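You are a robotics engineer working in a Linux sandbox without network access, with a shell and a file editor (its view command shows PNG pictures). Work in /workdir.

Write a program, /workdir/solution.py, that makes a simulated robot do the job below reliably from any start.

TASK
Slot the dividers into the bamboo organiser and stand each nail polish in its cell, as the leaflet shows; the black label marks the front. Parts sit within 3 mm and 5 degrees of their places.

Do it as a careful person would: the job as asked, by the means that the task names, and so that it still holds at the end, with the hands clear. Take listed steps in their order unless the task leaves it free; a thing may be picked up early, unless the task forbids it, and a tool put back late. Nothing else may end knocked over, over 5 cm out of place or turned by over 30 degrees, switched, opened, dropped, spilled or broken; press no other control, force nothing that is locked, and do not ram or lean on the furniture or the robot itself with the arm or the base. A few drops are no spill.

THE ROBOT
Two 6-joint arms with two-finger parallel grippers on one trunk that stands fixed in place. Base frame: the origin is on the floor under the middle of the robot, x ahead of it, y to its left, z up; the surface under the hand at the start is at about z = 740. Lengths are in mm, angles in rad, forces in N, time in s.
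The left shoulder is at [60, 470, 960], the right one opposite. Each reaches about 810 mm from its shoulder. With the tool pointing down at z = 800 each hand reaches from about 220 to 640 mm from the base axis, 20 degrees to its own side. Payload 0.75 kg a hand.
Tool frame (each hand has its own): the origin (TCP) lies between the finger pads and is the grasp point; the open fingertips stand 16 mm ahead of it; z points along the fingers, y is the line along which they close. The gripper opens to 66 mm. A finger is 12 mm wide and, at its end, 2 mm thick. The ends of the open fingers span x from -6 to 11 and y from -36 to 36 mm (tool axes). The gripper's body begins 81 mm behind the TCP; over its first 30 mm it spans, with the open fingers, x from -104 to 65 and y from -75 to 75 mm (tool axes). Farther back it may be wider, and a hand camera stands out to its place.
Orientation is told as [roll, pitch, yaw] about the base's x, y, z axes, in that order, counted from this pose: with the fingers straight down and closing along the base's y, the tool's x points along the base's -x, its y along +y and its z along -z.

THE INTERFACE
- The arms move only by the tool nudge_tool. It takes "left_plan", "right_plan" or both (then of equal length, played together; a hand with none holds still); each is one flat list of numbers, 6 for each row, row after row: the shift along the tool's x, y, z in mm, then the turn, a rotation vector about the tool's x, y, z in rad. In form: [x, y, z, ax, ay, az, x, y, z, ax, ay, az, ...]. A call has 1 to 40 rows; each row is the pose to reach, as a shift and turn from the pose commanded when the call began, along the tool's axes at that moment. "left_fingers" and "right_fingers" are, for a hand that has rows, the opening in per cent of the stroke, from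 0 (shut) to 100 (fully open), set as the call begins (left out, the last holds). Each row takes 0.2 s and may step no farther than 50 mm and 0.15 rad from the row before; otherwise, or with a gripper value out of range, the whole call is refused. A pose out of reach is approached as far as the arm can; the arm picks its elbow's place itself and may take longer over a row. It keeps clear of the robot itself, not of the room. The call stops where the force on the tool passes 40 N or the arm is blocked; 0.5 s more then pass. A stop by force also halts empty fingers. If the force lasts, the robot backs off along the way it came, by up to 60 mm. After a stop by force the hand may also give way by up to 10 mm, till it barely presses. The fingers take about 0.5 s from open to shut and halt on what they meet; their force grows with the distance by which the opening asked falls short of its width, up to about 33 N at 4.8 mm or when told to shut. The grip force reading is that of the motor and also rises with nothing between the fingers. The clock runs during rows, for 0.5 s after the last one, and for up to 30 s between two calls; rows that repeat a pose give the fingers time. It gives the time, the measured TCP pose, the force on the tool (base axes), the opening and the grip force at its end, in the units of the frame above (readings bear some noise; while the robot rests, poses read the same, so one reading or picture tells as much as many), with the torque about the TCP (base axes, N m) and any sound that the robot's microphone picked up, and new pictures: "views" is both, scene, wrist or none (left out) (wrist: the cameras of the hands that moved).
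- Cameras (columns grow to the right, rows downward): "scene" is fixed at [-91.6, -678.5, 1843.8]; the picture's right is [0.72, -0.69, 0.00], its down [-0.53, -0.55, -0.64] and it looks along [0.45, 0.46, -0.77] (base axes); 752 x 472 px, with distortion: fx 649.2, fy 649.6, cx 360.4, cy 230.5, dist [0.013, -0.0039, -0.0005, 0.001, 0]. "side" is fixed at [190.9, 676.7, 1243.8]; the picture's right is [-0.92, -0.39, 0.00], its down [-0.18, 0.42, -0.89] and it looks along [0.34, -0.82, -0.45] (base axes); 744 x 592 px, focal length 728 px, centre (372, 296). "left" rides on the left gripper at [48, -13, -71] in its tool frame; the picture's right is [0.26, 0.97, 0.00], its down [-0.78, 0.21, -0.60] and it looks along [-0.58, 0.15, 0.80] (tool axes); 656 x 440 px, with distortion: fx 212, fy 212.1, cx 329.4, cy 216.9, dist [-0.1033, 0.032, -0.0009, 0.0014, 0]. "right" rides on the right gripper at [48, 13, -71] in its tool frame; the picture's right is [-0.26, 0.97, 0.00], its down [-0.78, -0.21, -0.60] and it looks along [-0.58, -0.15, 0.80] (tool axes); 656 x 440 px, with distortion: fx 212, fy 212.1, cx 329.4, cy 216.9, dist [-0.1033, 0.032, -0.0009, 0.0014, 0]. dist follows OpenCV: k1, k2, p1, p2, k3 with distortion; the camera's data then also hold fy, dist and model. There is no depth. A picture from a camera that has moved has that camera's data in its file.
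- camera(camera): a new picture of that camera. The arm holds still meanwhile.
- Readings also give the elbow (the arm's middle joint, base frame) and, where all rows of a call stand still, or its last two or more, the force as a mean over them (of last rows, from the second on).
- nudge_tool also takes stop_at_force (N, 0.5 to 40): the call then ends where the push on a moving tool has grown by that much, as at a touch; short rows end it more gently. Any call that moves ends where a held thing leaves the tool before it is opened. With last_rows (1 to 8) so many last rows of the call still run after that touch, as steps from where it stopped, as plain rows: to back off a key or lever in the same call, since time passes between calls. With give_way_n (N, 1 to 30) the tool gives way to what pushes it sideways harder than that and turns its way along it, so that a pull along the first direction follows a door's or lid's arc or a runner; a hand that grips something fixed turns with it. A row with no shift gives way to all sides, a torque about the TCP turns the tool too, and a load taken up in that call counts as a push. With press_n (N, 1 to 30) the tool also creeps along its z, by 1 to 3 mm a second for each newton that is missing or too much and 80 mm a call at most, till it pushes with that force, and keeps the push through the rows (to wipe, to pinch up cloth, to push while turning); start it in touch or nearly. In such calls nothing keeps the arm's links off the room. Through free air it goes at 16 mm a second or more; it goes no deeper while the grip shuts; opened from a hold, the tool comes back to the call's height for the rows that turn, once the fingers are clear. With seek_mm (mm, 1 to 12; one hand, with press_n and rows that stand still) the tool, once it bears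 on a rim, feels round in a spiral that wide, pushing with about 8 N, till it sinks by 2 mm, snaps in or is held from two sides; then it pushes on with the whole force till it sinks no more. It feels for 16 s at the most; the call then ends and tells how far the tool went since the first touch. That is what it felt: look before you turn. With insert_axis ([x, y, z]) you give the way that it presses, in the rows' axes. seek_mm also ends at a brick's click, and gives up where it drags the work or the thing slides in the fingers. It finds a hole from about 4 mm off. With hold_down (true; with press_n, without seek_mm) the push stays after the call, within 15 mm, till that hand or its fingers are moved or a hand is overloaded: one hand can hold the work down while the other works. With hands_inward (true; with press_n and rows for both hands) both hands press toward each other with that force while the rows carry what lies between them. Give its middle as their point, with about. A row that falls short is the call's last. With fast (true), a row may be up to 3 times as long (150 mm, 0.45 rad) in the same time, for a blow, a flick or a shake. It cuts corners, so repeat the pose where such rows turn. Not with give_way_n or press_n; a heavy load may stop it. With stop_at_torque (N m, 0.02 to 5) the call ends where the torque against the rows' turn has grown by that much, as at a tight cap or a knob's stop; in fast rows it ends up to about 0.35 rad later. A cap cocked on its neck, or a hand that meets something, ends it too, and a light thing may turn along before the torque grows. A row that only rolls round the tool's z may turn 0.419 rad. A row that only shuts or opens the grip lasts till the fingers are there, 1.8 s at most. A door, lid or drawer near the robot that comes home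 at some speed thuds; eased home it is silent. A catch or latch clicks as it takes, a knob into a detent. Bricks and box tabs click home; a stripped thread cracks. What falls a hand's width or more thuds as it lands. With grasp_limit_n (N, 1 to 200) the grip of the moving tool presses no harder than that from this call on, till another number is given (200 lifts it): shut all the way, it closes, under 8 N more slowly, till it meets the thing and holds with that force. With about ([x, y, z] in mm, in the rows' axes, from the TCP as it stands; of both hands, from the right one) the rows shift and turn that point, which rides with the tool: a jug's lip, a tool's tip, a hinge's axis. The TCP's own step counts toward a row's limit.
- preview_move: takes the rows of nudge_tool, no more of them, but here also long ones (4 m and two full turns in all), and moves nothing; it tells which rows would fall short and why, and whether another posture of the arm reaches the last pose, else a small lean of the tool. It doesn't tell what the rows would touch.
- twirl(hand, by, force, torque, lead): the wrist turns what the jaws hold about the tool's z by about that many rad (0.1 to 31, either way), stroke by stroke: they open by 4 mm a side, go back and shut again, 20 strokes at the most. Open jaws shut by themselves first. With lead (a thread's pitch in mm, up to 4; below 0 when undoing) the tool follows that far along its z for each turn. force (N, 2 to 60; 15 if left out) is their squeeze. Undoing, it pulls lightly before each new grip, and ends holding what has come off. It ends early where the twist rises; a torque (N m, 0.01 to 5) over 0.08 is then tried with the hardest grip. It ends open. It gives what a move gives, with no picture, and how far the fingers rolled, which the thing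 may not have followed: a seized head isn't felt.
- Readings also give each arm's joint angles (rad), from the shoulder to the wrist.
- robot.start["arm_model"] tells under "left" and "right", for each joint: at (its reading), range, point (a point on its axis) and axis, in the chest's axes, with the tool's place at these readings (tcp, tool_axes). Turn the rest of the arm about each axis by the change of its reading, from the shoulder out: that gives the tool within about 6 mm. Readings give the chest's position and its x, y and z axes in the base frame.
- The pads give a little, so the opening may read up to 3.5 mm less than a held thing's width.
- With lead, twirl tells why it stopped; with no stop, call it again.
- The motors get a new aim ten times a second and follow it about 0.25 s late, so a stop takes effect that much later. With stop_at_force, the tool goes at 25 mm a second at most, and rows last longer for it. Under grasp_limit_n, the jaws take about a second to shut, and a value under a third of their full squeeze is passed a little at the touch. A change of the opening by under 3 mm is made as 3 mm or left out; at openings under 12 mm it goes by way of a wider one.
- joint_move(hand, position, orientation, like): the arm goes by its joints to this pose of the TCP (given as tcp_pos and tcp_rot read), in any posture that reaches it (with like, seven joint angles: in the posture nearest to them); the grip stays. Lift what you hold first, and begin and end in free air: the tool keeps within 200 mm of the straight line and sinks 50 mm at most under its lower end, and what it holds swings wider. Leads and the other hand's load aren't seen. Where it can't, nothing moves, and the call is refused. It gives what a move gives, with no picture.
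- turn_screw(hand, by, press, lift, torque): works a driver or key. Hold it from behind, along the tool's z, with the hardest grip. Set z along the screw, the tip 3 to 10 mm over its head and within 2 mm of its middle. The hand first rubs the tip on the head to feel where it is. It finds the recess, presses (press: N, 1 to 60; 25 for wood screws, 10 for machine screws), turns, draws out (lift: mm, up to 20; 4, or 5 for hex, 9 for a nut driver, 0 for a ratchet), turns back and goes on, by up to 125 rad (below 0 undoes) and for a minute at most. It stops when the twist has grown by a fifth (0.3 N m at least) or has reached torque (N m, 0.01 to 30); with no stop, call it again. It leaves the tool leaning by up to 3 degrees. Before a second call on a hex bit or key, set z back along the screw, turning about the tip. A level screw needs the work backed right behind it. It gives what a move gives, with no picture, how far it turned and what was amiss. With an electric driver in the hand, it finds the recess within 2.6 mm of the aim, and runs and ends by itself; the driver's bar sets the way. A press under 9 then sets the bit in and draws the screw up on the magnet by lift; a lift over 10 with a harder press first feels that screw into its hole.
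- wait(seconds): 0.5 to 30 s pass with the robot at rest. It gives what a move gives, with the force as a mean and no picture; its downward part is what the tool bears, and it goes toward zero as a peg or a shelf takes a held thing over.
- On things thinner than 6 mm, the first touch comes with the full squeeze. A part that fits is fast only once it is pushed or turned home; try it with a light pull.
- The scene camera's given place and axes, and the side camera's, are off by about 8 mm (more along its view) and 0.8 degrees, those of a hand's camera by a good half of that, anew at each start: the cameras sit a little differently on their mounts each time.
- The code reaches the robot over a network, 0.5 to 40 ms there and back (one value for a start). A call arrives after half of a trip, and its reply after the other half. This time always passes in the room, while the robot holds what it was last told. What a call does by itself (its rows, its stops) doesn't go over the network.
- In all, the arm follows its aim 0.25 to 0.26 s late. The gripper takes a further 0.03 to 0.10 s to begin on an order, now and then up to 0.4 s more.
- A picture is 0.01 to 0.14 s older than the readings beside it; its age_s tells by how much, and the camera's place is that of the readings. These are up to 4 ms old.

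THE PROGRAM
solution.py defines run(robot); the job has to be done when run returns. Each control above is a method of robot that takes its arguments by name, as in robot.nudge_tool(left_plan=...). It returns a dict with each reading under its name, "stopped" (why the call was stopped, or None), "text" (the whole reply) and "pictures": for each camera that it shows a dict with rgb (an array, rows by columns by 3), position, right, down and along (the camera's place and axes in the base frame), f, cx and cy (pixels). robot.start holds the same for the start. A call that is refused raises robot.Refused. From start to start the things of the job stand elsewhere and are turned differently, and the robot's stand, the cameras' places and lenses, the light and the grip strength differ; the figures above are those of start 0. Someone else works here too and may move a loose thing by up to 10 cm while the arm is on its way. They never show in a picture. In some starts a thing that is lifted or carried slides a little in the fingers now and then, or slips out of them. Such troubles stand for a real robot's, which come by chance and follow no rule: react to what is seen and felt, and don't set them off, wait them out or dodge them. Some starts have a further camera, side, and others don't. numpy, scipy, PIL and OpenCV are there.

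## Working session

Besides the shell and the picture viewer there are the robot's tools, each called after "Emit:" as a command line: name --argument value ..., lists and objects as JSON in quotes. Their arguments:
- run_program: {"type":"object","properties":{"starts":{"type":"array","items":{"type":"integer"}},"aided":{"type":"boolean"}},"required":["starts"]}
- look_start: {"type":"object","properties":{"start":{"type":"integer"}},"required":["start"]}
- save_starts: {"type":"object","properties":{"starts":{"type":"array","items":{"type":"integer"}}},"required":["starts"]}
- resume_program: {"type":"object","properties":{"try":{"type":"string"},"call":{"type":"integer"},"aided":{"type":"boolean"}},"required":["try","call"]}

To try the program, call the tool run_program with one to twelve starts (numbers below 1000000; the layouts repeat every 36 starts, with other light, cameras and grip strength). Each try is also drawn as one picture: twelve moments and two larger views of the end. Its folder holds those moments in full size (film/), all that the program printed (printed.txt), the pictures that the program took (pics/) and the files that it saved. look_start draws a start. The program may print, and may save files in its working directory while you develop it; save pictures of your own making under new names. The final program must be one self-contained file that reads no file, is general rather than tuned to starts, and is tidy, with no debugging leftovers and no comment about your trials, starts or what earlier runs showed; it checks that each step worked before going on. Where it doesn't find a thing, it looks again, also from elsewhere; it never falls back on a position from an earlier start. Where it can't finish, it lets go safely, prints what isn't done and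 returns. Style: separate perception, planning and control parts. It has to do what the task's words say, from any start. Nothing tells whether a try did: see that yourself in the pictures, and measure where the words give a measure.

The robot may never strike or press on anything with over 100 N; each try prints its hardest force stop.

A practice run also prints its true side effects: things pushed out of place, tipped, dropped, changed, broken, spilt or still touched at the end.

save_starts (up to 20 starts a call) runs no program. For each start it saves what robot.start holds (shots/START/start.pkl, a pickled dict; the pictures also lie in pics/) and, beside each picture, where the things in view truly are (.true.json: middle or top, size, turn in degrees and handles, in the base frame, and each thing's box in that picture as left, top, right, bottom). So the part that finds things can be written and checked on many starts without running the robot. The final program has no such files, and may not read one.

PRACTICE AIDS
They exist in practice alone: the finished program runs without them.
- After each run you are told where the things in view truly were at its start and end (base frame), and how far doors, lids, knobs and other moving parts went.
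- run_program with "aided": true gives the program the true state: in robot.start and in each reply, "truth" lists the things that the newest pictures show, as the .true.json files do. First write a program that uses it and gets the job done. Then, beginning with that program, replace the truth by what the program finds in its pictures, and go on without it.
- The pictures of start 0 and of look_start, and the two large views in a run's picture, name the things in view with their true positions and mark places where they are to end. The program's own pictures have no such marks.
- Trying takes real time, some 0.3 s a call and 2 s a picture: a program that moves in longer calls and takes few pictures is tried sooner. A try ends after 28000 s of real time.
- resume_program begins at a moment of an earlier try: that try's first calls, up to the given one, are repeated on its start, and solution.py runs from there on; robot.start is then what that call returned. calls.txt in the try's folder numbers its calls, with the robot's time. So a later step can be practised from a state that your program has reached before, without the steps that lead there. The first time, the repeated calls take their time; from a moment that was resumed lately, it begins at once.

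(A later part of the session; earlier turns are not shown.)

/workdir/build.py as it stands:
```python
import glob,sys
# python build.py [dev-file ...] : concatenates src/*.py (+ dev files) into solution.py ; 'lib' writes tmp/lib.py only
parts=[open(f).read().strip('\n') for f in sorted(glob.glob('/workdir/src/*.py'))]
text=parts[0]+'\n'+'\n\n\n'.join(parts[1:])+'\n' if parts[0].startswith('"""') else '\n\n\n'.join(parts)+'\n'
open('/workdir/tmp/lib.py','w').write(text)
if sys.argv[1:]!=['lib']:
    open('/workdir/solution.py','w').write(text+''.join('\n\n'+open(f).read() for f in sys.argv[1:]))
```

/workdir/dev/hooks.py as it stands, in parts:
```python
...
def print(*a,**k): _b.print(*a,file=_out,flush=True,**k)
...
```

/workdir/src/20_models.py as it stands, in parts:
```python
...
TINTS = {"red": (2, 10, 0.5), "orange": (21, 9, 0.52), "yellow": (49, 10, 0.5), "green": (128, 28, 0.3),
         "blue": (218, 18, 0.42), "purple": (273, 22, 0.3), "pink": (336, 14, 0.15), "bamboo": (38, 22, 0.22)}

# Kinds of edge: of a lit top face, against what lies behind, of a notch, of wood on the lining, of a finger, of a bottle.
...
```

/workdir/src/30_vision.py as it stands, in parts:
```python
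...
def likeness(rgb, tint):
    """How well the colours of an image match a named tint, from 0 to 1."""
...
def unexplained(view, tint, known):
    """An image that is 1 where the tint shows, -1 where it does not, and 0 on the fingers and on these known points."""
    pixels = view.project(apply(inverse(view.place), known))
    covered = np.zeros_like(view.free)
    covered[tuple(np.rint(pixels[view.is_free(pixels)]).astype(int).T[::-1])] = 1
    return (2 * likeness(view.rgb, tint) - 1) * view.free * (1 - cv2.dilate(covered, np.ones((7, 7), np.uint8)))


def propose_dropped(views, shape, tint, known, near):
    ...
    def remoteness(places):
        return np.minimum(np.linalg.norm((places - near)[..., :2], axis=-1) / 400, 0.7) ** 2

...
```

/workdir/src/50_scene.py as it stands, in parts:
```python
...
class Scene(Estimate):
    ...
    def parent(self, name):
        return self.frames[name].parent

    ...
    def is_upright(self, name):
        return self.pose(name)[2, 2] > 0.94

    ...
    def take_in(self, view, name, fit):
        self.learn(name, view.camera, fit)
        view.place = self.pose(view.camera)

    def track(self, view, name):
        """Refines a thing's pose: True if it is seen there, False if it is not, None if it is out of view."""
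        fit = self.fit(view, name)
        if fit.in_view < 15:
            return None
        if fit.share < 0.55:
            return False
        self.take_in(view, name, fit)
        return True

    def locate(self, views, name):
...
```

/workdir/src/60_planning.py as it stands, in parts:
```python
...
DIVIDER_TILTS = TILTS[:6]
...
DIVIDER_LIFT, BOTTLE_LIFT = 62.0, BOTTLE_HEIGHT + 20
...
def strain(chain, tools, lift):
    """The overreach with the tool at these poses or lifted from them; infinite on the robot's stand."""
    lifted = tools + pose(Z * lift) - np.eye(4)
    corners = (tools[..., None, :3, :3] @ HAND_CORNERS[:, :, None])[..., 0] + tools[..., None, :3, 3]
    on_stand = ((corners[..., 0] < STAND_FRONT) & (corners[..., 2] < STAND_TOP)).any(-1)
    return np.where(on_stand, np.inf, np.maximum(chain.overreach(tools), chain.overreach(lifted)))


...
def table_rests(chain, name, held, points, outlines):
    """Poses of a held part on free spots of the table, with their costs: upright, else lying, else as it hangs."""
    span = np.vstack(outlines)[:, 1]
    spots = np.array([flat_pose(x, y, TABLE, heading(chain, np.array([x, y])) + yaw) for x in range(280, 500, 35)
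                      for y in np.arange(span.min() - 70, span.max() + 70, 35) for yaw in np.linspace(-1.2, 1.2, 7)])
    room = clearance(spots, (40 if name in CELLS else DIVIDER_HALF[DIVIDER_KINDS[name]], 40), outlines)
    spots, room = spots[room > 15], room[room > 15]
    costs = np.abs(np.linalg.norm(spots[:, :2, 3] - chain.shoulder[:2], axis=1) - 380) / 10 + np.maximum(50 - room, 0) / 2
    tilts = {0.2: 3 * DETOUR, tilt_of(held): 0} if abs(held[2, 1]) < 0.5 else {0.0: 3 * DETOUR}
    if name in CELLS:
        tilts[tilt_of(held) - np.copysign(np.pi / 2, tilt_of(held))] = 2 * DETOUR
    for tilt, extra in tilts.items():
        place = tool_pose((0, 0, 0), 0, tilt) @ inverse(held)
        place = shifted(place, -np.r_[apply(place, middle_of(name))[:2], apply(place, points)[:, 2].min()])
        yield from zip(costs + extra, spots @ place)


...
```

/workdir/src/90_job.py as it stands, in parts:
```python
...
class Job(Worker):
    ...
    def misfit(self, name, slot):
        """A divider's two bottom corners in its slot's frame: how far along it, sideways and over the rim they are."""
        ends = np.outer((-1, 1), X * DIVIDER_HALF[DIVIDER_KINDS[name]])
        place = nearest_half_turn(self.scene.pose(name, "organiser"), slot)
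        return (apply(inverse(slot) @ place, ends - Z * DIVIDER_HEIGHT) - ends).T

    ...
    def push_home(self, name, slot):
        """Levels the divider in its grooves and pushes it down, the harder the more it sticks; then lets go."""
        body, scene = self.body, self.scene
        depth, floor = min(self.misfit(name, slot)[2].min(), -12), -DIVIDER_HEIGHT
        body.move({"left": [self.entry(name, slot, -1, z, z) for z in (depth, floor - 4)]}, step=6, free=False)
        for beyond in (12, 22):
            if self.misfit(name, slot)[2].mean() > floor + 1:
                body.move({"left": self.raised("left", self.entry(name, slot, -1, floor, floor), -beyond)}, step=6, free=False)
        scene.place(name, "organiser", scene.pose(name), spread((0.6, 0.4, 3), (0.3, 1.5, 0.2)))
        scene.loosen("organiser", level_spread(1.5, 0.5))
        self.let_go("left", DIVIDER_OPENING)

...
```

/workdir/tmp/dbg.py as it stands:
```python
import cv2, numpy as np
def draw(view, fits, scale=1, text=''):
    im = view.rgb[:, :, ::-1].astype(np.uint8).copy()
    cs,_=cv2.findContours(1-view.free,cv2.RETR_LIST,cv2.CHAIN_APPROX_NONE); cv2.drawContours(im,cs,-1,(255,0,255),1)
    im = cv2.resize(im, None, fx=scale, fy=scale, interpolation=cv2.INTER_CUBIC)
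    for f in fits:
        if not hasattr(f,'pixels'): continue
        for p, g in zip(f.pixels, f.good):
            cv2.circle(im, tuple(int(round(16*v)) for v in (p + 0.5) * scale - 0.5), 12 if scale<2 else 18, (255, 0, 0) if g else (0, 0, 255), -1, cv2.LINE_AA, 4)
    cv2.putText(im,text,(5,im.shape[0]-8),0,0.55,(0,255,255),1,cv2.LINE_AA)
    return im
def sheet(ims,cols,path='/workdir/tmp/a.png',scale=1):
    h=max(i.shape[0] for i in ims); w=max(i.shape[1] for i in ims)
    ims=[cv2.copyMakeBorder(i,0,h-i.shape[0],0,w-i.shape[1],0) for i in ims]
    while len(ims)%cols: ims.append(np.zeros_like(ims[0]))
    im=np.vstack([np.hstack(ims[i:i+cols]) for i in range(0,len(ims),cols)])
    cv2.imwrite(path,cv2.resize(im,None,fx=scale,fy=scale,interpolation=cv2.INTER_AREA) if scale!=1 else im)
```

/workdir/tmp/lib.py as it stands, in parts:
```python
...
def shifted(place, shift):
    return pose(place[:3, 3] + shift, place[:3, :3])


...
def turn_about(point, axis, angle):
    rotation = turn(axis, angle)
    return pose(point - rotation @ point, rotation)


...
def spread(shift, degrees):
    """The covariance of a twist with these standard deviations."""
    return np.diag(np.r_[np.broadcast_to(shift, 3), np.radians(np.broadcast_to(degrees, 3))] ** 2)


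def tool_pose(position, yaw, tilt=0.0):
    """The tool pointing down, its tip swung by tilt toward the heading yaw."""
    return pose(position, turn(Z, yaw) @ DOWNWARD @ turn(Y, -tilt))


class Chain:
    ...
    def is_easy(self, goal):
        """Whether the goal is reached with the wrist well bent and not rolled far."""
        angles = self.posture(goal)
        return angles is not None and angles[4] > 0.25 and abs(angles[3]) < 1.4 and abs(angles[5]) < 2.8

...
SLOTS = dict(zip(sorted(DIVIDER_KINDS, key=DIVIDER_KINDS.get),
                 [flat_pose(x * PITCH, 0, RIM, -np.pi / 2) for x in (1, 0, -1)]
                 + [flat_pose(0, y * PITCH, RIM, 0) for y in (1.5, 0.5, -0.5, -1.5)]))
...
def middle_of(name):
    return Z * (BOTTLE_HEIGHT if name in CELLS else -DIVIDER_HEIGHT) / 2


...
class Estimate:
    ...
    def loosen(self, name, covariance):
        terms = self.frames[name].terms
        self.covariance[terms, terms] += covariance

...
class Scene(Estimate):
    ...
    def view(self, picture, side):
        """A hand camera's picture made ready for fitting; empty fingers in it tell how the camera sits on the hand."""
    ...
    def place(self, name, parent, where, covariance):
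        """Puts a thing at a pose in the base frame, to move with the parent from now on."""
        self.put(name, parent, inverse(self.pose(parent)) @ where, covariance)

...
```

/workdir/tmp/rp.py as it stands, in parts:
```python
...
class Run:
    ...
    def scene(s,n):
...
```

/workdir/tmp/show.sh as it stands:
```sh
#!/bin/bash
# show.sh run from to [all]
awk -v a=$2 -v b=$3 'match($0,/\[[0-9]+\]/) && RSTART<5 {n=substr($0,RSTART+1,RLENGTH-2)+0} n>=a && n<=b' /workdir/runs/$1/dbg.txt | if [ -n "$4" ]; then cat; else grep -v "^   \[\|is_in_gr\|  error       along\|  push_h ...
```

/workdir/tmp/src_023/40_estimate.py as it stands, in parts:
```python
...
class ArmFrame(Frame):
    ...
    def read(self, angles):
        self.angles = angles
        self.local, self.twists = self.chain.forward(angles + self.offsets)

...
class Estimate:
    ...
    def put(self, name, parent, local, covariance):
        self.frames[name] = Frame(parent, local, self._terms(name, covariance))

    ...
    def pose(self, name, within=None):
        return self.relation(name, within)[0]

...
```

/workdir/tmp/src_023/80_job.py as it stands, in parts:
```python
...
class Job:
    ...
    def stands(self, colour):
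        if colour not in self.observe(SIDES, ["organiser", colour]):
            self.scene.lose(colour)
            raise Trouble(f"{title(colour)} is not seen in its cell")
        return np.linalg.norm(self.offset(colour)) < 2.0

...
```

```bash
cd /workdir && python - <<'E'
import re
def sub(f,a,b):
    s=open(f).read(); assert s.count(a)==1,(f,a,s.count(a)); open(f,'w').write(s.replace(a,b))
sub('src/60_planning.py','''    costs = np.abs(np.linalg.norm(spots[:, :2, 3] - chain.shoulder[:2], axis=1) - 380) / 10 + np.maximum(50 - room, 0) / 2
''','''    steep = spots @ tool_pose(Z * 30, 0, DIVIDER_TILTS[-1])
    awkward = (strain(chain, steep, DIVIDER_LIFT) > 0) | ~np.array([chain.is_easy(tool) for tool in steep], bool)
    costs = np.abs(np.linalg.norm(spots[:, :2, 3] - chain.shoulder[:2], axis=1) - 430) / 10 + np.maximum(50 - room, 0) / 2 + 45 * awkward
''')
sub('src/90_job.py','''        scene.place(name, "organiser", scene.pose(name), spread((0.6, 0.4, 3), (0.3, 1.5, 0.2)))
''','''        between_walls = shifted(scene.pose(name, "organiser"), -self.misfit(name, slot)[0].mean() * slot[:3, 0])
        scene.put(name, "organiser", between_walls, spread((0.6, 0.4, 3), (0.3, 1.5, 0.2)))
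''')
E
cat src/40_estimate.py; cat tmp/t26.py; tmp/show.sh 028_start43 150 400 | head -80
```

```text
# --------------------------------------------------------------------------------------------------
# Perception, part 2: one Kalman filter over the arms' errors, the cameras' mounts and the parts' poses.
# --------------------------------------------------------------------------------------------------

class Frame:
    """A pose within a parent frame, with six error terms: a twist along its own axes."""

    def __init__(self, parent, local, terms):
        self.parent, self.local, self.terms = parent, local, terms

    def effect(self, place):
        return adjoint(place)

    def correct(self, error):
        self.local = self.local @ twist_pose(error)


class ArmFrame(Frame):
    """The end of an arm, whose six error terms are offsets of the joints' readings."""

    def __init__(self, chain, terms):
        super().__init__(None, np.eye(4), terms)
        self.chain, self.offsets = chain, np.zeros(6)

    def read(self, angles):
        self.angles = angles
        self.local, self.twists = self.chain.forward(angles + self.offsets)

    def effect(self, place):
        return self.twists

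    def correct(self, error):
        self.offsets = self.offsets + error
        self.read(self.angles)


class Estimate:
    """A tree of named frames with the joint covariance of their errors."""

    def __init__(self):
        self.frames, self.covariance = {}, np.zeros((0, 0))

    def _terms(self, name, covariance):
        if name in self.frames:
            terms = self.frames[name].terms
        else:
            terms = slice(len(self.covariance), len(self.covariance) + 6)
            self.covariance = np.pad(self.covariance, (0, 6))
        self.covariance[terms], self.covariance[:, terms] = 0, 0
        self.covariance[terms, terms] = covariance
        return terms

    def put(self, name, parent, local, covariance):
        self.frames[name] = Frame(parent, local, self._terms(name, covariance))

    def put_arm(self, name, chain, covariance):
        self.frames[name] = ArmFrame(chain, self._terms(name, covariance))

    def loosen(self, name, covariance):
        terms = self.frames[name].terms
        self.covariance[terms, terms] += covariance

    def fade(self, name, keep, covariance):
        """Lets a frame's error relax toward zero with this covariance, keeping a part of it."""
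        frame = self.frames[name]
        frame.local = twist_pose(pose_twist(frame.local) * keep)
        self.covariance[frame.terms] *= keep
        self.covariance[:, frame.terms] *= keep
        self.loosen(name, covariance * (1 - keep ** 2))

    def _locate(self, name):
        if name is None:
            return np.eye(4), np.zeros((6, len(self.covariance)))
        frame = self.frames[name]
        place, jacobian = self._locate(frame.parent)
        place = place @ frame.local
        jacobian[:, frame.terms] += frame.effect(place)
        return place, jacobian

    def relation(self, name, within):
        """A frame's pose within another, and how the error terms move it there."""
        (place, jacobian), (base, base_jacobian) = self._locate(name), self._locate(within)
        return inverse(base) @ place, adjoint(inverse(base)) @ (jacobian - base_jacobian)

    def pose(self, name, within=None):
        return self.relation(name, within)[0]

    def predict(self, name, within):
        place, jacobian = self.relation(name, within)
        return place, jacobian @ self.covariance @ jacobian.T

    def learn(self, name, within, fit):
        total = np.zeros(len(self.covariance))
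        for _ in range(3):
            place, jacobian = self.relation(name, within)
            effect = fit.matrix @ jacobian
            gain = np.linalg.solve(effect @ self.covariance @ effect.T + np.eye(6), effect @ self.covariance).T
            error = gain @ (fit.target - fit.matrix @ pose_twist(place @ inverse(fit.pose)) + effect @ total)
            for frame in self.frames.values():
                frame.correct((error - total)[frame.terms])
            total = error
        self.covariance -= gain @ effect @ self.covariance
        self.covariance = (self.covariance + self.covariance.T) / 2
from rp import *
import time
r=Run(sys.argv[1]); name=sys.argv[2]; ns=[int(a) for a in sys.argv[3:]]
views=[]
for n in ns:
    sc,v=r.scene(n); near=apply(sc.pose(name),middle_of(name)); sc.lose(name); sc.track(v,'organiser'); sc.track(v,'rack'); views.append(v)
near=apply(r.scene(ns[0])[0].pose(name),middle_of(name))
t=time.time(); w=sc.suspect(views,name,near); print(time.time()-t); print(w,apply(w,middle_of(name)))
print([(t['name'],t['centre'],t['tilt'],t['yaw']) for t in r.truth(ns[0]) if t['tilt']>5])
ims=[]
for n,vv in zip(ns,views):
    sc,v=r.scene(n); sc.lose(name); sc.track(v,'organiser'); sc.track(v,'rack')
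    ok=sc.find(v,name,w); p=sc.pose(name); f=sc.fit(v,name); print(n,ok,apply(p,middle_of(name)),p[:3,2],sc.parent(name),f.share,f.in_view)
    im=draw(vv,[f] if ok else [],1.0)
    for q in vv.project(apply(inverse(vv.place)@w,sc.shapes[name].surface())): cv2.circle(im,tuple(int(c) for c in q),1,(0,255,0),-1)
    ims.append(im)
ims.append(cv2.cvtColor((likeness(vv.rgb,name if name in CELLS else 'bamboo')*255).astype(np.uint8),cv2.COLOR_GRAY2BGR))
sheet(ims,2)
if ok:
    g=plan_grip(sc,sc.chains[hand_for(name)],name,[]); print(g,crowding(g,sc.obstacles(name)),inverse(p)@g.tool)
[151] t=282 take divider 1
      grip divider 1 [587. 184. 762.] z-axis [-0.02  1.   -0.03] x-axis [-1.   -0.02 -0.  ] open 56 width 40 crowd 0 held [ 25.  14. -20.] tilt 5
[159] t=298 hover divider 1
[159] t=298 set_down left
      rest [347.  77. 790.] z-axis [0.18 0.98 0.  ] x-axis [-0.98  0.18 -0.01]
[166] TROUBLE short divider 1 cannot be brought to its place as it is held
[166] t=312 take divider 1
      grip divider 1 [347.  77. 790.] z-axis [0.18 0.98 0.  ] x-axis [-0.98  0.18 -0.01] open 63 width 5 crowd 37 held [ 26.  13. -17.] tilt -0
[174] t=325 hover divider 1
      hover       along 3.4 side [-0.1 -0.3] up [ 3.7 23.3] F [2.5, -2.5, 5.0]
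      hover       along 5.9 side [1.2 1.8] up [24.9 39.7] F [0.8, -3.4, 5.2]
      enter_near_groove along 3.4 side [1.1 0.8] up [-13.1  10.5] F [11.9, -14.6, -4.1]
      enter_far_groove along 3.4 side [1.1 0.8] up [-13.1  10.5] F [11.9, -14.6, -4.1]
      enter_far_groove along 1.2 side [ 0.3 -0.3] up [-11.1   7.5] F [-5.0, 11.5, 2.3]
      enter_far_groove along -0.9 side [1.  0.9] up [ -9.5 -10.7] F [-6.6, 10.8, 1.0]
[192] t=353 push_home divider 1
[195] TROUBLE stopped in row 8 (left hand): the force on the tool passed its limit at 55 N (the readings are from after the stop); the commanded pose is now the measured 
[197] t=365 hover divider 1
      hover       along 0.6 side [ 0.3 -0.2] up [33.9 45.2] F [2.2, -1.2, 3.9]
      hover       along 3.9 side [-0.7 -0.8] up [24.7 41.2] F [1.3, -2.0, 5.4]
      enter_near_groove along 1.7 side [ 0.4 -0.7] up [-11.1   7.5] F [9.1, -11.6, -4.9]
      enter_far_groove along 1.7 side [ 0.4 -0.7] up [-11.1   7.5] F [9.1, -11.6, -4.9]
      enter_far_groove along 1.6 side [-0.  1.] up [-10.1   6.8] F [-4.4, 11.3, -0.2]
      enter_far_groove along 1.3 side [ 0.3 -0.1] up [-11.1  -3.8] F [-5.5, 10.8, 1.2]
[215] t=390 push_home divider 1
[217] TROUBLE stopped in row 9 (left hand): the force on the tool passed its limit at 49 N (the readings are from after the stop); the commanded pose is now the measured 
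[219] t=399 hover divider 1
      hover       along 5.6 side [0.9 1.2] up [22.1 45.5] F [1.1, -1.8, 4.2]
      enter_near_groove along -1.3 side [-1.9  1.9] up [-1.8  1. ] F [11.5, -12.4, -3.7]
[229] TROUBLE short divider 1 does not find its first groove
[230] t=415 hover divider 1
      hover       along 4.8 side [0.2 0.5] up [25.4 37.9] F [0.9, -3.1, 4.0]
      enter_near_groove along 1.3 side [-0.3 -2.4] up [-9.9  6.3] F [9.6, -12.3, -3.3]
      enter_far_groove along 1.3 side [-0.3 -2.4] up [-9.9  6.3] F [9.6, -12.3, -3.3]
      enter_far_groove along 1.1 side [-0.3  0.5] up [-8.9  5.7] F [6.0, -10.9, -5.6]
      enter_far_groove along 0.2 side [-0.1  0.8] up [-9.2 -5.1] F [-3.1, 6.7, 1.9]
[244] t=438 push_home divider 1
[246] TROUBLE stopped in row 8 (left hand): the force on the tool passed its limit at 50 N (the readings are from after the stop); the commanded pose is now the measured 
[248] t=447 set_down left
      rest [315. 287. 780.] z-axis [0. 0. 1.] x-axis [ 0.15 -0.99  0.  ]
[255] TROUBLE short divider 1 cannot be brought to its place as it is held
[255] t=463 take divider 1
      grip divider 1 [315. 287. 780.] z-axis [0. 0. 1.] x-axis [ 0.15 -0.99  0.  ] open 19 width 5 crowd 0 held [-22.  -0. -15.] tilt 10
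[263] t=479 hover divider 1
      hover       along 4.3 side [-1.8 -1.4] up [27.1 41.2] F [-3.6, 7.8, 2.7]
      enter_near_groove along 0.0 side [ 0.4 -0.7] up [-12.5   0.9] F [7.6, -11.7, -1.7]
      enter_far_groove along 0.0 side [ 0.4 -0.7] up [-12.5   0.9] F [7.6, -11.7, -1.7]
      enter_far_groove along 0.2 side [0.1 0.7] up [-13.7   0.1] F [8.4, -11.8, -4.4]
      enter_far_groove along -0.3 side [-0.5 -1.1] up [-12.9  -6.7] F [-2.8, 8.3, 4.9]
[277] t=505 push_home divider 1
[279] TROUBLE stopped in row 6 (left hand): the force on the tool passed its limit at 40 N (the readings are from after the stop); the commanded pose is now the measured 
[281] t=514 hover divider 1
      hover       along 1.2 side [0.2 0.8] up [31.8 44.9] F [-0.3, 1.1, 4.1]
      enter_near_groove along 0.2 side [0.5 1.1] up [-12.8   3. ] F [4.0, -3.1, 3.7]
      enter_far_groove along 0.2 side [0.5 1.1] up [-12.8   3. ] F [4.0, -3.1, 3.7]
      enter_far_groove along 0.0 side [-0.2  0.2] up [-13.7   2.8] F [9.5, -12.6, -4.2]
      enter_far_groove along -0.6 side [-0.2 -0.9] up [-12.6  -6.3] F [-1.5, 3.2, 4.0]
[295] t=536 push_home divider 1
[297] TROUBLE short divider 1 slipped out of the fingers
[299] t=546 seek divider 1
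[307] t=560 take divider 1
      grip divider 1 [339.  58. 808.] z-axis [-0.01  0.    1.  ] x-axis [ 0.99 -0.16  0.01] open 19 width 5 crowd 0 held [-22.  -0. -15.] tilt 10
[314] t=574 push_home divider 1
[316] TROUBLE stopped in row 8 (left hand): the force on the tool passed its limit at 40 N (the readings are from after the stop); the commanded pose is now the measured 
[318] t=582 hover divider 1
      hover       along -2.1 side [ 0.1 -0.5] up [36.4 49.1] F [-1.6, 2.0, 4.1]
      hover       along 2.0 side [ 0.1 -0.7] up [23.9 40.5] F [2.7, -3.1, 4.5]
      enter_near_groove along -0.6 side [0.5 0.7] up [-12.8   2.5] F [5.6, -6.1, 3.1]
      enter_far_groove along -0.6 side [0.5 0.7] up [-12.8   2.5] F [5.6, -6.1, 3.1]
      enter_far_groove along -0.7 side [0.3 0.8] up [-13.   2.] F [7.6, -11.0, -4.2]
      enter_far_groove along -1.4 side [ 0.6 -0.6] up [-12.7  -8.1] F [-4.1, 8.8, 3.9]
[336] t=608 push_home divider 1
[338] TROUBLE short divider 1 slipped out of the fingers
[340] t=618 seek divider 1
[348] t=631 take divider 1
      grip divider 1 [339.  59. 808.] z-axis [-0.  0.  1.] x-axis [ 0.99 -0.15  0.01] open 19 width 5 crowd 0 held [-22.  -0. -15.] tilt 10
[355] t=646 push_home divider 1
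[358] TROUBLE short divider 1 slipped out of the fingers
Stopped: short divider 1 slipped out of the fingers. Not in place: short divider 1, short divider 3, short divider 5, short divider 7, the red bottle, the orange bottle, 
[360] t=658 withdraw
```

```bash
cd /workdir && tmp/show.sh 028_start43 120 158 all | cut -c1-200; grep -n "grip divider\|seek" runs/027_start51/dbg.txt | cut -c1-150
```

```text
[122] TROUBLE short divider 1 slipped out of the fingers
[123] t=235 seek divider 1
   [125] left : orgr 0.98/328 s0.4 rack 0.99/564 s1.1 div1 0.30/169 s2.2 div1 0.10/69 s0.5 
   [127] left : orgr 0.96/439 s1.5 rack 0.84/518 s0.8 div1 0.07/129 s0.9 div1 0.06/104 s0.9 
   [129] left : orgr 0.91/395 s0.7 rack 0.97/472 s0.8 div1 0.13/166 s1.1 div1 0.08/48 s2.5 
      suspect [769.  47. 821.] z-axis [0.44 0.07 0.9 ] x-axis [ 0.12  0.98 -0.13]
   [131] left : orgr 0.00/0 s-1.0 rack 0.97/76 s0.7 div1 0.01/74 s0.6 div1 0.00/0 s-1.0 div1 0.18/119 s1.8 div1 0.32/119 s2.4 
   [133] left : orgr 0.00/0 s-1.0 rack 1.00/11 s0.7 div1 0.32/44 s3.7 div1 0.00/0 s-1.0 div1 0.32/121 s2.2 div1 0.34/120 s1.7 
   [135] left : orgr 0.00/0 s-1.0 rack 0.89/61 s0.7 div1 0.11/44 s0.3 div1 0.00/0 s-1.0 div1 0.32/113 s2.5 div1 0.25/122 s1.9 
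      suspect [767.  50. 824.] z-axis [0.35 0.1  0.93] x-axis [ 0.06  0.99 -0.13]
   [137] left : orgr 0.00/0 s-1.0 rack 0.89/437 s0.7 div1 0.06/141 s0.4 div1 0.00/0 s-1.0 div1 0.32/19 s2.4 div1 0.32/19 s2.1 
   [139] left : orgr 0.98/43 s0.5 rack 0.91/495 s0.8 div1 0.24/148 s1.5 div1 0.00/0 s-1.0 div1 0.00/0 s-1.0 div1 0.00/0 s-1.0 
   [141] left : orgr 0.97/492 s1.7 rack 0.92/317 s0.5 div1 0.12/69 s0.6 div1 0.14/57 s1.3 div1 0.27/64 s0.6 div1 0.27/63 s0.5 
   [143] left : orgr 0.96/1002 s1.5 rack 0.87/223 s1.4 div1 0.05/62 s0.1 div1 0.07/123 s1.2 div1 0.27/52 s1.1 div1 0.18/51 s1.0 
   [145] left : orgr 0.00/0 s-1.0 rack 0.92/230 s0.6 div1 0.25/147 s2.0 div1 0.00/0 s-1.0 div1 0.38/16 s0.3 div1 0.33/18 s0.3 
      suspect [588. 145. 763.] z-axis [ 0.05 -0.88  0.47] x-axis [-1.   -0.05  0.01]
   [147] left : orgr 0.97/329 s0.7 rack 0.97/600 s0.7 div1 0.23/192 s1.1 div1 0.08/52 s0.3 div1 0.74/138 s3.9 div1 0.83/130 s2.6 
   [149] left : orgr 0.97/458 s1.2 rack 0.91/539 s1.1 div1 0.80/121 s3.0 | div1 true-est [-0.8  2.2  0.1] tilt 90
   [151] left : orgr 0.98/440 s0.9 rack 0.96/523 s0.9 div1 0.79/131 s0.7 | div1 true-est [-0.9  2.3  0.2] tilt 90
      is_in_grooves along 227.1 side [108.3 149.5] up [-25.1 -26. ] F [-0.6, -0.2, -6.8]
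[151] t=282 take divider 1
      grip divider 1 [587. 184. 762.] z-axis [-0.02  1.   -0.03] x-axis [-1.   -0.02 -0.  ] open 56 width 40 crowd 0 held [ 25.  14. -20.] tilt 5
   [153] left : rack 0.88/680 s0.8 div1 0.74/211 s1.5 | div1 true-est [-0.9  2.3  0. ] tilt 90
   [155] left : rack 0.87/480 s1.0 div1 0.73/238 s1.4 | div1 true-est [-0.9  2.4 -0.1] tilt 90
20:      grip divider 2 [610. 249. 784.] z-axis [ 0. -0.  1.] x-axis [ 1. -0. -0.] open 19 width 5 crowd 5 held [  3.   0. -15.] tilt 10
26:[42] t=81 seek divider 2
36:      grip divider 2 [349. 249. 741.] z-axis [ 0.36 -0.93  0.  ] x-axis [-0.93 -0.36 -0.  ] open 56 width 40 crowd 0 held [ -4. -12. -20.] tilt -94
51:      grip divider 2 [349.  77. 787.] z-axis [ 0.16  0.99 -0.  ] x-axis [ 0.99 -0.16 -0.  ] open 63 width 5 crowd 32 held [-26. -13. -17.] tilt 0
55:[80] t=160 seek divider 2
65:      grip divider 2 [344.  56. 785.] z-axis [ 0.07  0.99 -0.11] x-axis [-1.    0.07  0.  ] open 56 width 40 crowd 0 held [ -3.  12. -20.] tilt 169
80:      grip divider 2 [350.  77. 788.] z-axis [ 0.16  0.99 -0.  ] x-axis [-0.99  0.16  0.  ] open 63 width 5 crowd 37 held [ 26.  13. -17.] tilt 0
117:      grip divider 4 [610. 314. 784.] z-axis [0. 0. 1.] x-axis [ 1.  0. -0.] open 19 width 5 crowd 5 held [  3.  -0. -15.] tilt 10
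123:[152] t=293 seek divider 4
133:      grip divider 4 [606. 287. 759.] z-axis [-0.02 -1.   -0.01] x-axis [-1.    0.02  0.  ] open 56 width 40 crowd 1 held [118. -12. -20.] tilt -9
148:      grip divider 4 [348.  77. 788.] z-axis [ 0.16  0.99 -0.  ] x-axis [ 0.99 -0.16 -0.  ] open 63 width 5 crowd 36 held [ -0. -13. -17.] tilt 0
204:      grip divider 6 [610. 379. 783.] z-axis [0. 0. 1.] x-axis [ 1.  0. -0.] open 19 width 5 crowd 5 held [  3.  -0. -15.] tilt 10
210:[241] t=464 seek divider 6
220:      grip divider 6 [285. -38. 772.] z-axis [-0.93 -0.26 -0.26] x-axis [-0.22  0.96 -0.17] open 56 width 40 crowd 1 held [-55. -12. -20.] tilt 13
235:      grip divider 6 [349.  77. 788.] z-axis [ 0.16  0.99 -0.  ] x-axis [ 0.99 -0.16 -0.01] open 63 width 5 crowd 38 held [ 26. -13. -17.] tilt 0
237:      grip divider 6 [349.  78. 788.] z-axis [ 0.16  0.98 -0.08] x-axis [ 0.99 -0.16 -0.  ] open 56 width 40 crowd 0 held [-48. -12. -20.] tilt 0
252:      grip divider 6 [349.  77. 789.] z-axis [ 0.16  0.99 -0.  ] x-axis [ 0.99 -0.16 -0.  ] open 63 width 5 crowd 36 held [ 26. -13. -17.] tilt 0
254:      grip divider 6 [349.  79. 788.] z-axis [ 0.15  0.98 -0.08] x-axis [ 0.99 -0.16 -0.  ] open 56 width 40 crowd 0 held [-48. -12. -20.] tilt 0
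269:      grip divider 6 [349.  77. 788.] z-axis [ 0.16  0.99 -0.  ] x-axis [ 0.99 -0.16 -0.  ] open 63 width 5 crowd 36 held [ 26. -13. -17.] tilt 0
271:      grip divider 6 [349.  79. 788.] z-axis [ 0.15  0.98 -0.08] x-axis [ 0.99 -0.15 -0.  ] open 56 width 40 crowd 0 held [-48. -12. -20.] tilt 0
286:      grip divider 6 [349.  77. 788.] z-axis [ 0.16  0.99 -0.  ] x-axis [ 0.99 -0.16 -0.  ] open 63 width 5 crowd 36 held [ 26. -13. -17.] tilt 0
288:      grip divider 6 [349.  79. 788.] z-axis [ 0.15  0.98 -0.08] x-axis [ 0.99 -0.15 -0.  ] open 56 width 40 crowd 0 held [-48. -12. -20.] tilt 0
303:      grip divider 6 [349.  77. 788.] z-axis [ 0.16  0.99 -0.  ] x-axis [ 0.99 -0.16 -0.  ] open 63 width 5 crowd 37 held [ 26. -13. -17.] tilt 0
```

```bash
cd /workdir && python - <<'E'
def sub(f,a,b):
    s=open(f).read(); assert s.count(a)==1,(f,a,s.count(a)); open(f,'w').write(s.replace(a,b))
sub('src/50_scene.py','''        if fit.share < 0.55:
            return False
        self.take_in(view, name, fit)
        return True
''','''        if name in SLOTS and not self.is_upright(name):
            fit = self._better_way_up(view, name, fit)
        if fit.share < 0.55:
            return False
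        self.take_in(view, name, fit)
        return True

    def _better_way_up(self, view, name, fit):
        """Turns a fallen divider over if its notches fit clearly better on its other edge; gives the fit that stands."""
        before = dict(self.frames), self.covariance.copy()
        self.put(name, self.parent(name), self.frames[name].local @ turn_about(middle_of(name), X, np.pi), spread(2, 1.5))
        turned = self.fit(view, name)
        if turned.share > max(fit.share + 0.06, 0.7) and turned.count > 60:
            return turned
        self.frames, self.covariance = before
        return fit
''')
E
python build.py lib && cd tmp && cat > t33.py <<'E'
from rp import *
for run,name,ns in (('028_start43','divider 1',range(147,175)),('027_start51','divider 2',range(48,100)),('027_start51','divider 4',range(158,200)),('027_start51','divider 6',range(248,290))):
    R=Run(run)
    for n in ns:
        if n not in R.looks: continue
        sc,v=R.scene(n)
        if name in sc.lost or sc.is_upright(name): continue
        sc.track(v,'organiser'); sc.track(v,'rack')
        if sc.parent(name).endswith('fingers'): sc.loosen(name,spread(3,3))
        a=sc.fit(v,name); sc.put(name, sc.parent(name), sc.frames[name].local @ turn_about(middle_of(name), X, np.pi), spread(2, 1.5)); b=sc.fit(v,name)
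        print(run,name,n,v.camera[:5],sc.parent(name),'%.2f/%d  flipped %.2f/%d'%(a.share,a.count,b.share,b.count))
E
python t33.py
```

```text
028_start43 divider 1 149 left  rack 0.80/97  flipped 1.00/121
028_start43 divider 1 151 left  rack 0.79/104  flipped 1.00/131
028_start43 divider 1 153 left  rack 0.75/158  flipped 0.97/205
028_start43 divider 1 155 left  rack 0.73/173  flipped 0.95/224
028_start43 divider 1 161 right left fingers 0.71/63  flipped 0.78/67
028_start43 divider 1 162 left  left fingers 0.61/132  flipped 0.88/188
028_start43 divider 1 168 left  organiser 0.71/167  flipped 0.90/212
028_start43 divider 1 170 left  organiser 0.68/168  flipped 0.87/217
027_start51 divider 2 52 left  table 1.00/146  flipped 0.75/110
027_start51 divider 2 54 left  table 1.00/154  flipped 0.78/122
027_start51 divider 2 56 left  table 1.00/247  flipped 0.70/174
027_start51 divider 2 58 left  table 0.98/262  flipped 0.70/189
027_start51 divider 2 65 right left fingers 0.93/105  flipped 0.77/89
027_start51 divider 2 66 left  left fingers 0.92/228  flipped 0.68/162
027_start51 divider 2 73 left  organiser 0.94/233  flipped 0.71/172
027_start51 divider 2 75 left  organiser 0.90/250  flipped 0.67/182
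027_start51 divider 2 90 left  organiser 0.87/131  flipped 0.69/103
027_start51 divider 2 92 left  organiser 0.96/157  flipped 0.79/128
027_start51 divider 2 94 left  organiser 0.94/235  flipped 0.67/166
027_start51 divider 2 96 left  organiser 0.88/238  flipped 0.62/163
027_start51 divider 4 162 left  rack 0.89/116  flipped 0.62/79
027_start51 divider 4 164 left  rack 1.00/158  flipped 0.76/120
027_start51 divider 4 166 left  rack 0.93/174  flipped 0.70/130
027_start51 divider 4 168 left  rack 0.94/192  flipped 0.67/135
027_start51 divider 4 175 right left fingers 0.95/106  flipped 0.77/86
027_start51 divider 4 176 left  left fingers 0.85/153  flipped 0.64/114
027_start51 divider 4 183 left  organiser 0.99/240  flipped 0.73/172
027_start51 divider 4 185 left  organiser 0.91/255  flipped 0.66/177
027_start51 divider 6 251 left  organiser 0.75/117  flipped 0.78/119
027_start51 divider 6 253 left  organiser 0.97/160  flipped 0.79/131
027_start51 divider 6 255 left  organiser 0.79/157  flipped 0.74/144
027_start51 divider 6 257 left  organiser 0.75/173  flipped 0.71/161
027_start51 divider 6 263 right left fingers 0.65/72  flipped 0.56/61
027_start51 divider 6 264 left  left fingers 0.89/188  flipped 0.64/130
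027_start51 divider 6 271 left  organiser 0.90/201  flipped 0.80/171
027_start51 divider 6 273 left  organiser 0.80/215  flipped 0.69/187
027_start51 divider 6 275 left  organiser 0.85/251  flipped 0.66/195
027_start51 divider 6 281 right left fingers 0.78/93  flipped 0.64/76
027_start51 divider 6 282 left  left fingers 0.79/208  flipped 0.49/133
027_start51 divider 6 288 left  organiser 0.86/192  flipped 0.73/157
```

```bash
cd /workdir/tmp && sed -n 1,40p ../src/30_vision.py; python t26.py 028_start43 "divider 1" 125 127 129 2>&1 | tail -12
```

```text
# --------------------------------------------------------------------------------------------------
# Perception, part 1: finding shapes in one picture and fitting them to its edges.
# --------------------------------------------------------------------------------------------------

class View:
    """A picture with its lens, and the part of it that the fingers leave free."""

    def __init__(self, picture, camera, cast=(1, 1, 1)):
        self.camera, self.place = camera, None
        self.rgb = np.minimum(picture["rgb"] / np.array(cast), 255 / max(cast)).astype(np.float32)
        self.focal = np.array([picture["f"], picture.get("fy", picture["f"])])
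        self.centre = np.array([picture["cx"], picture["cy"]])
        self.distortion = np.array(picture.get("dist", np.zeros(5)), float)
        self.free = np.zeros(self.rgb.shape[:2], np.uint8)
        self.free[3:-3, 3:-3] = 1

    def project(self, points):
        depth = np.maximum(points[..., 2], 1e-3)
        x, y = np.clip(points[..., 0] / depth, -20, 20), np.clip(points[..., 1] / depth, -20, 20)
        k1, k2, p1, p2, k3 = self.distortion
        r2 = x * x + y * y
        near = np.minimum(r2, 6.0)
        gain = 1 + near * (k1 + near * (k2 + near * k3))
        return np.stack([x * gain + 2 * p1 * x * y + p2 * (r2 + 2 * x * x),
                         y * gain + p1 * (r2 + 2 * y * y) + 2 * p2 * x * y], -1) * self.focal + self.centre

    def sample(self, pixels, image=None):
        pixels = pixels.astype(np.float32)
        return cv2.remap(self.rgb if image is None else image, pixels[..., 0], pixels[..., 1], cv2.INTER_LINEAR,
                         borderMode=cv2.BORDER_REPLICATE)

    def is_free(self, pixels):
        height, width = self.free.shape
        return self.free[np.clip(np.round(pixels[..., 1]), 0, height - 1).astype(int),
                         np.clip(np.round(pixels[..., 0]), 0, width - 1).astype(int)] > 0

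    def mask_fingers(self, tool, opening, margin=6):
        mask = np.zeros_like(self.free)
        mix = np.linspace(0, 1, 7)[:, None, None, None]
        for side, hull in itertools.product((-1, 1), FINGER_HULLS):
0.40430593490600586
[[  0.11  -0.9    0.43 769.49]
 [  0.98   0.15   0.08  47.42]
 [ -0.14   0.41   0.9  820.83]
 [  0.     0.     0.     1.  ]] [760.92  45.87 802.82]
[('short divider', [581.0, 161.0, 760.0], 90, 1.0)]
125 False [582.97 173.41 889.57] [ 0.01 -0.26  0.97] table 0.3689839572192513 187
127 False [582.97 173.4  889.54] [ 0.01 -0.26  0.97] table 0.23931623931623933 117
129 False [582.96 173.4  889.56] [ 0.01 -0.26  0.97] table 0.35323383084577115 201
```

View /workdir/tmp/a.png

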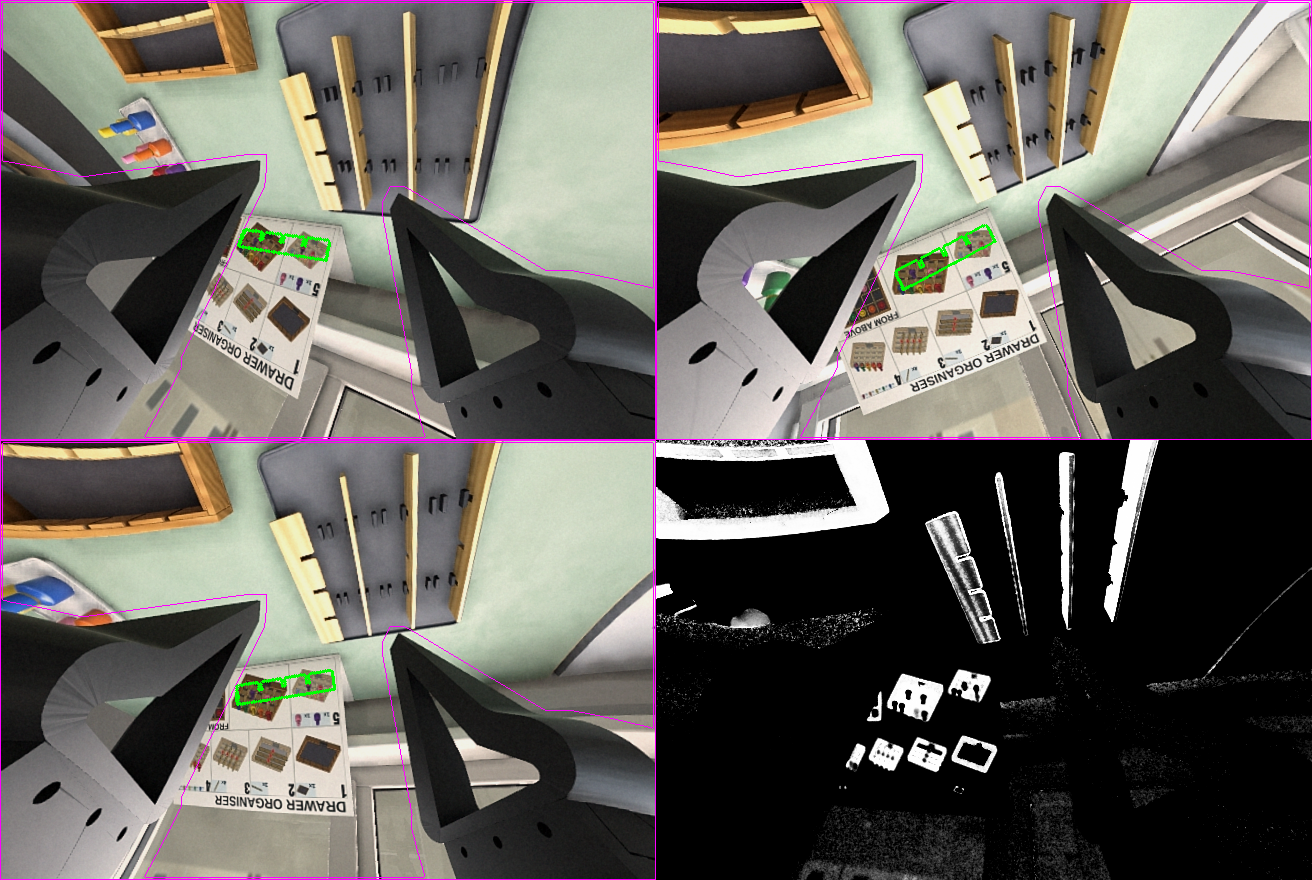

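```bash
cd /workdir/tmp && sed -n 40,75p ../src/30_vision.py; cat > t34.py <<'E'
from rp import *
R=Run('028_start43')
for n,(x,y) in ((125,(300,110)),(127,(950-656,110)),(129,(290,540-440))):
    sc,v=R.scene(n); p=v.rgb[y-8:y+8,x-4:x+4].reshape(-1,3); hsv=cv2.cvtColor(p[None]/255,cv2.COLOR_RGB2HSV)[0]
    print(n,np.percentile(hsv,[10,50,90],axis=0).round(2).tolist(),v.rgb.max())
    p=v.rgb[100:140,500:560].reshape(-1,3) if n!=127 else v.rgb[150:180,180:260].reshape(-1,3); hsv=cv2.cvtColor(p[None]/255,cv2.COLOR_RGB2HSV)[0]; print('  table',np.percentile(hsv,[10,50,90],axis=0).round(2).tolist())
E
python t34.py
```

```text
        for side, hull in itertools.product((-1, 1), FINGER_HULLS):
            corners = apply(tool, (hull + Y * opening / 2) * (1, side, 1))
            points = (corners[:, None] * mix + corners[None] * (1 - mix)).reshape(-1, 3)
            pixels = np.clip(self.project(points[points[:, 2] > 3]), -3000, 3000)
            cv2.fillConvexPoly(mask, cv2.convexHull(pixels.astype(np.int32)), 1)
        self.free[cv2.dilate(mask, np.ones((2 * margin + 1,) * 2, np.uint8)) > 0] = 0

    def colour_cast(self):
        """The colour in which the camera shows the grey fingers."""
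        fingers = self.rgb[cv2.erode(1 - self.free, np.ones((25, 25), np.uint8)) > 0]
        logs = np.log(np.vstack([fingers[fingers.min(1) > 20], np.ones(3)]))
        return np.exp(np.median(logs - logs.mean(1, keepdims=True), axis=0))


def likeness(rgb, tint):
    """How well the colours of an image match a named tint, from 0 to 1."""
    hue, tolerance, least = TINTS[tint]
    hsv = cv2.cvtColor(rgb.astype(np.float32) / 255, cv2.COLOR_RGB2HSV)
    off = np.degrees(wrap(np.radians(hsv[..., 0] - hue))) / tolerance
    return (np.exp(-off ** 4) * np.clip((hsv[..., 1] - least) / 0.12 + 0.8, 0, 1)
            * np.clip(hsv[..., 2] / 0.06 - 1.5, 0, 1)).astype(np.float32)


class EdgeScan:
    """The visible edge points of a shape at a pose, and what the picture shows across each of them."""

    STEP = 0.5

    def __init__(self, view, shape, place, others, reach, spacing=3.0):
        eye = inverse(place)[:3, 3]
        rows, tangent = self._visible(view, shape, place, others, spacing)
        self.count = len(rows)
        if not self.count:
            return
        points = apply(place, rows[:, :3])
        self.pixels = view.project(points)
125 [[43.92, 0.3, 0.95], [46.04, 0.39, 0.95], [51.46, 0.42, 0.95]] 241.11897
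  table [[87.84, 0.09, 0.7], [94.48, 0.1, 0.81], [108.0, 0.11, 0.83]]
127 [[60.0, 0.08, 0.95], [60.0, 0.15, 0.95], [60.0, 0.2, 0.95]] 241.11897
  table [[66.83, 0.04, 0.17], [90.17, 0.1, 0.91], [108.53, 0.18, 0.94]]
129 [[47.87, 0.25, 0.95], [51.06, 0.32, 0.95], [56.79, 0.36, 0.95]] 241.11897
  table [[84.3, 0.09, 0.85], [89.64, 0.1, 0.86], [94.23, 0.11, 0.88]]
```

```bash
cd /workdir && python - <<'E'
def sub(f,a,b):
    s=open(f).read(); assert s.count(a)==1,(f,a,s.count(a)); open(f,'w').write(s.replace(a,b))
sub('src/30_vision.py','''    return (2 * likeness(view.rgb, tint) - 1) * view.free''','''    shows = likeness(view.rgb, tint)
    if tint == "bamboo":
        shows = np.maximum(shows, likeness(view.rgb, "overexposed bamboo") * (view.rgb[..., 0] > 0.97 * view.rgb.max()))
    return (2 * shows - 1) * view.free''')
sub('src/30_vision.py','axis=-1) / 400, 0.7)','axis=-1) / 300, 0.7)')
sub('src/20_models.py','''"pink": (336, 14, 0.15), "bamboo": (38, 22, 0.22)}''','''"pink": (336, 14, 0.15),
         "bamboo": (38, 22, 0.22), "overexposed bamboo": (54, 14, 0.14)}''')
E
python build.py lib; cd tmp; python t26.py 028_start43 "divider 1" 125 127 129 2>&1 | tail -14 | head -9; grep -n "seek" ../runs/027_start51/dbg.txt; for a in "2 44 46 48" "4 154 156 158" "6 243 245 247"; do set -- $a; python t26.py 027_start51 "divider $1" $2 $3 $4 2>&1 | sed -n 5,9p; done
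```

```text
 [ -0.03  -0.4   -0.91 143.79]
 [ -0.07  -0.91   0.41 763.01]
 [  0.     0.     0.     1.  ]] [590.24 162.07 754.88]
[('short divider', [581.0, 161.0, 760.0], 90, 1.0)]
125 True [587.26 161.43 759.49] [-0.07  1.   -0.06] rack 0.7704918032786885 122
127 True [589.66 163.7  764.14] [ 0.02 -1.   -0.03] rack 0.6949152542372882 118
129 True [588.   164.71 765.44] [ 0.04 -1.    0.03] rack 0.856 125
Grip(tool=array([[ -1.  ,  -0.04,   0.08, 565.17],
       [ -0.04,   1.  ,  -0.03, 164.14],
26:[42] t=81 seek divider 2
55:[80] t=160 seek divider 2
123:[152] t=293 seek divider 4
210:[241] t=464 seek divider 6
 [  0.     0.     0.     1.  ]] [339.55 267.79 742.69]
[('long divider', [343.0, 264.0, 742.0], 90, 21.0)]
44 True [340.9  267.56 741.03] [ 0.37 -0.93  0.  ] table 1.0 139
46 True [342.09 267.84 740.91] [ 0.36 -0.93 -0.01] table 0.9712230215827338 139
48 True [341.48 267.48 740.96] [ 0.36 -0.93 -0.  ] table 0.993006993006993 143
 [  0.     0.     0.     1.  ]] [608.49 307.96 752.22]
[('long divider', [609.0, 303.0, 760.0], 90, -2.0)]
154 True [607.46 305.76 756.86] [-0.01 -1.    0.06] rack 1.0 152
156 True [608.08 306.75 757.72] [-0.03 -1.   -0.04] rack 0.9507042253521126 142
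158 True [607.47 306.31 757.76] [-0.02 -1.    0.03] rack 1.0 156
 [  0.     0.     0.     1.  ]] [302.87 -32.88 772.61]
[('long divider', [303.0, -35.0, 777.0], 112, -78.0)]
243 True [304.41 -33.03 776.11] [-0.93 -0.26 -0.24] organiser 0.9861111111111112 144
245 True [303.19 -32.55 778.2 ] [-0.89 -0.27 -0.37] organiser 0.9464285714285714 168
247 True [303.94 -32.98 776.33] [-0.96 -0.24 -0.15] organiser 0.9868421052631579 152
```

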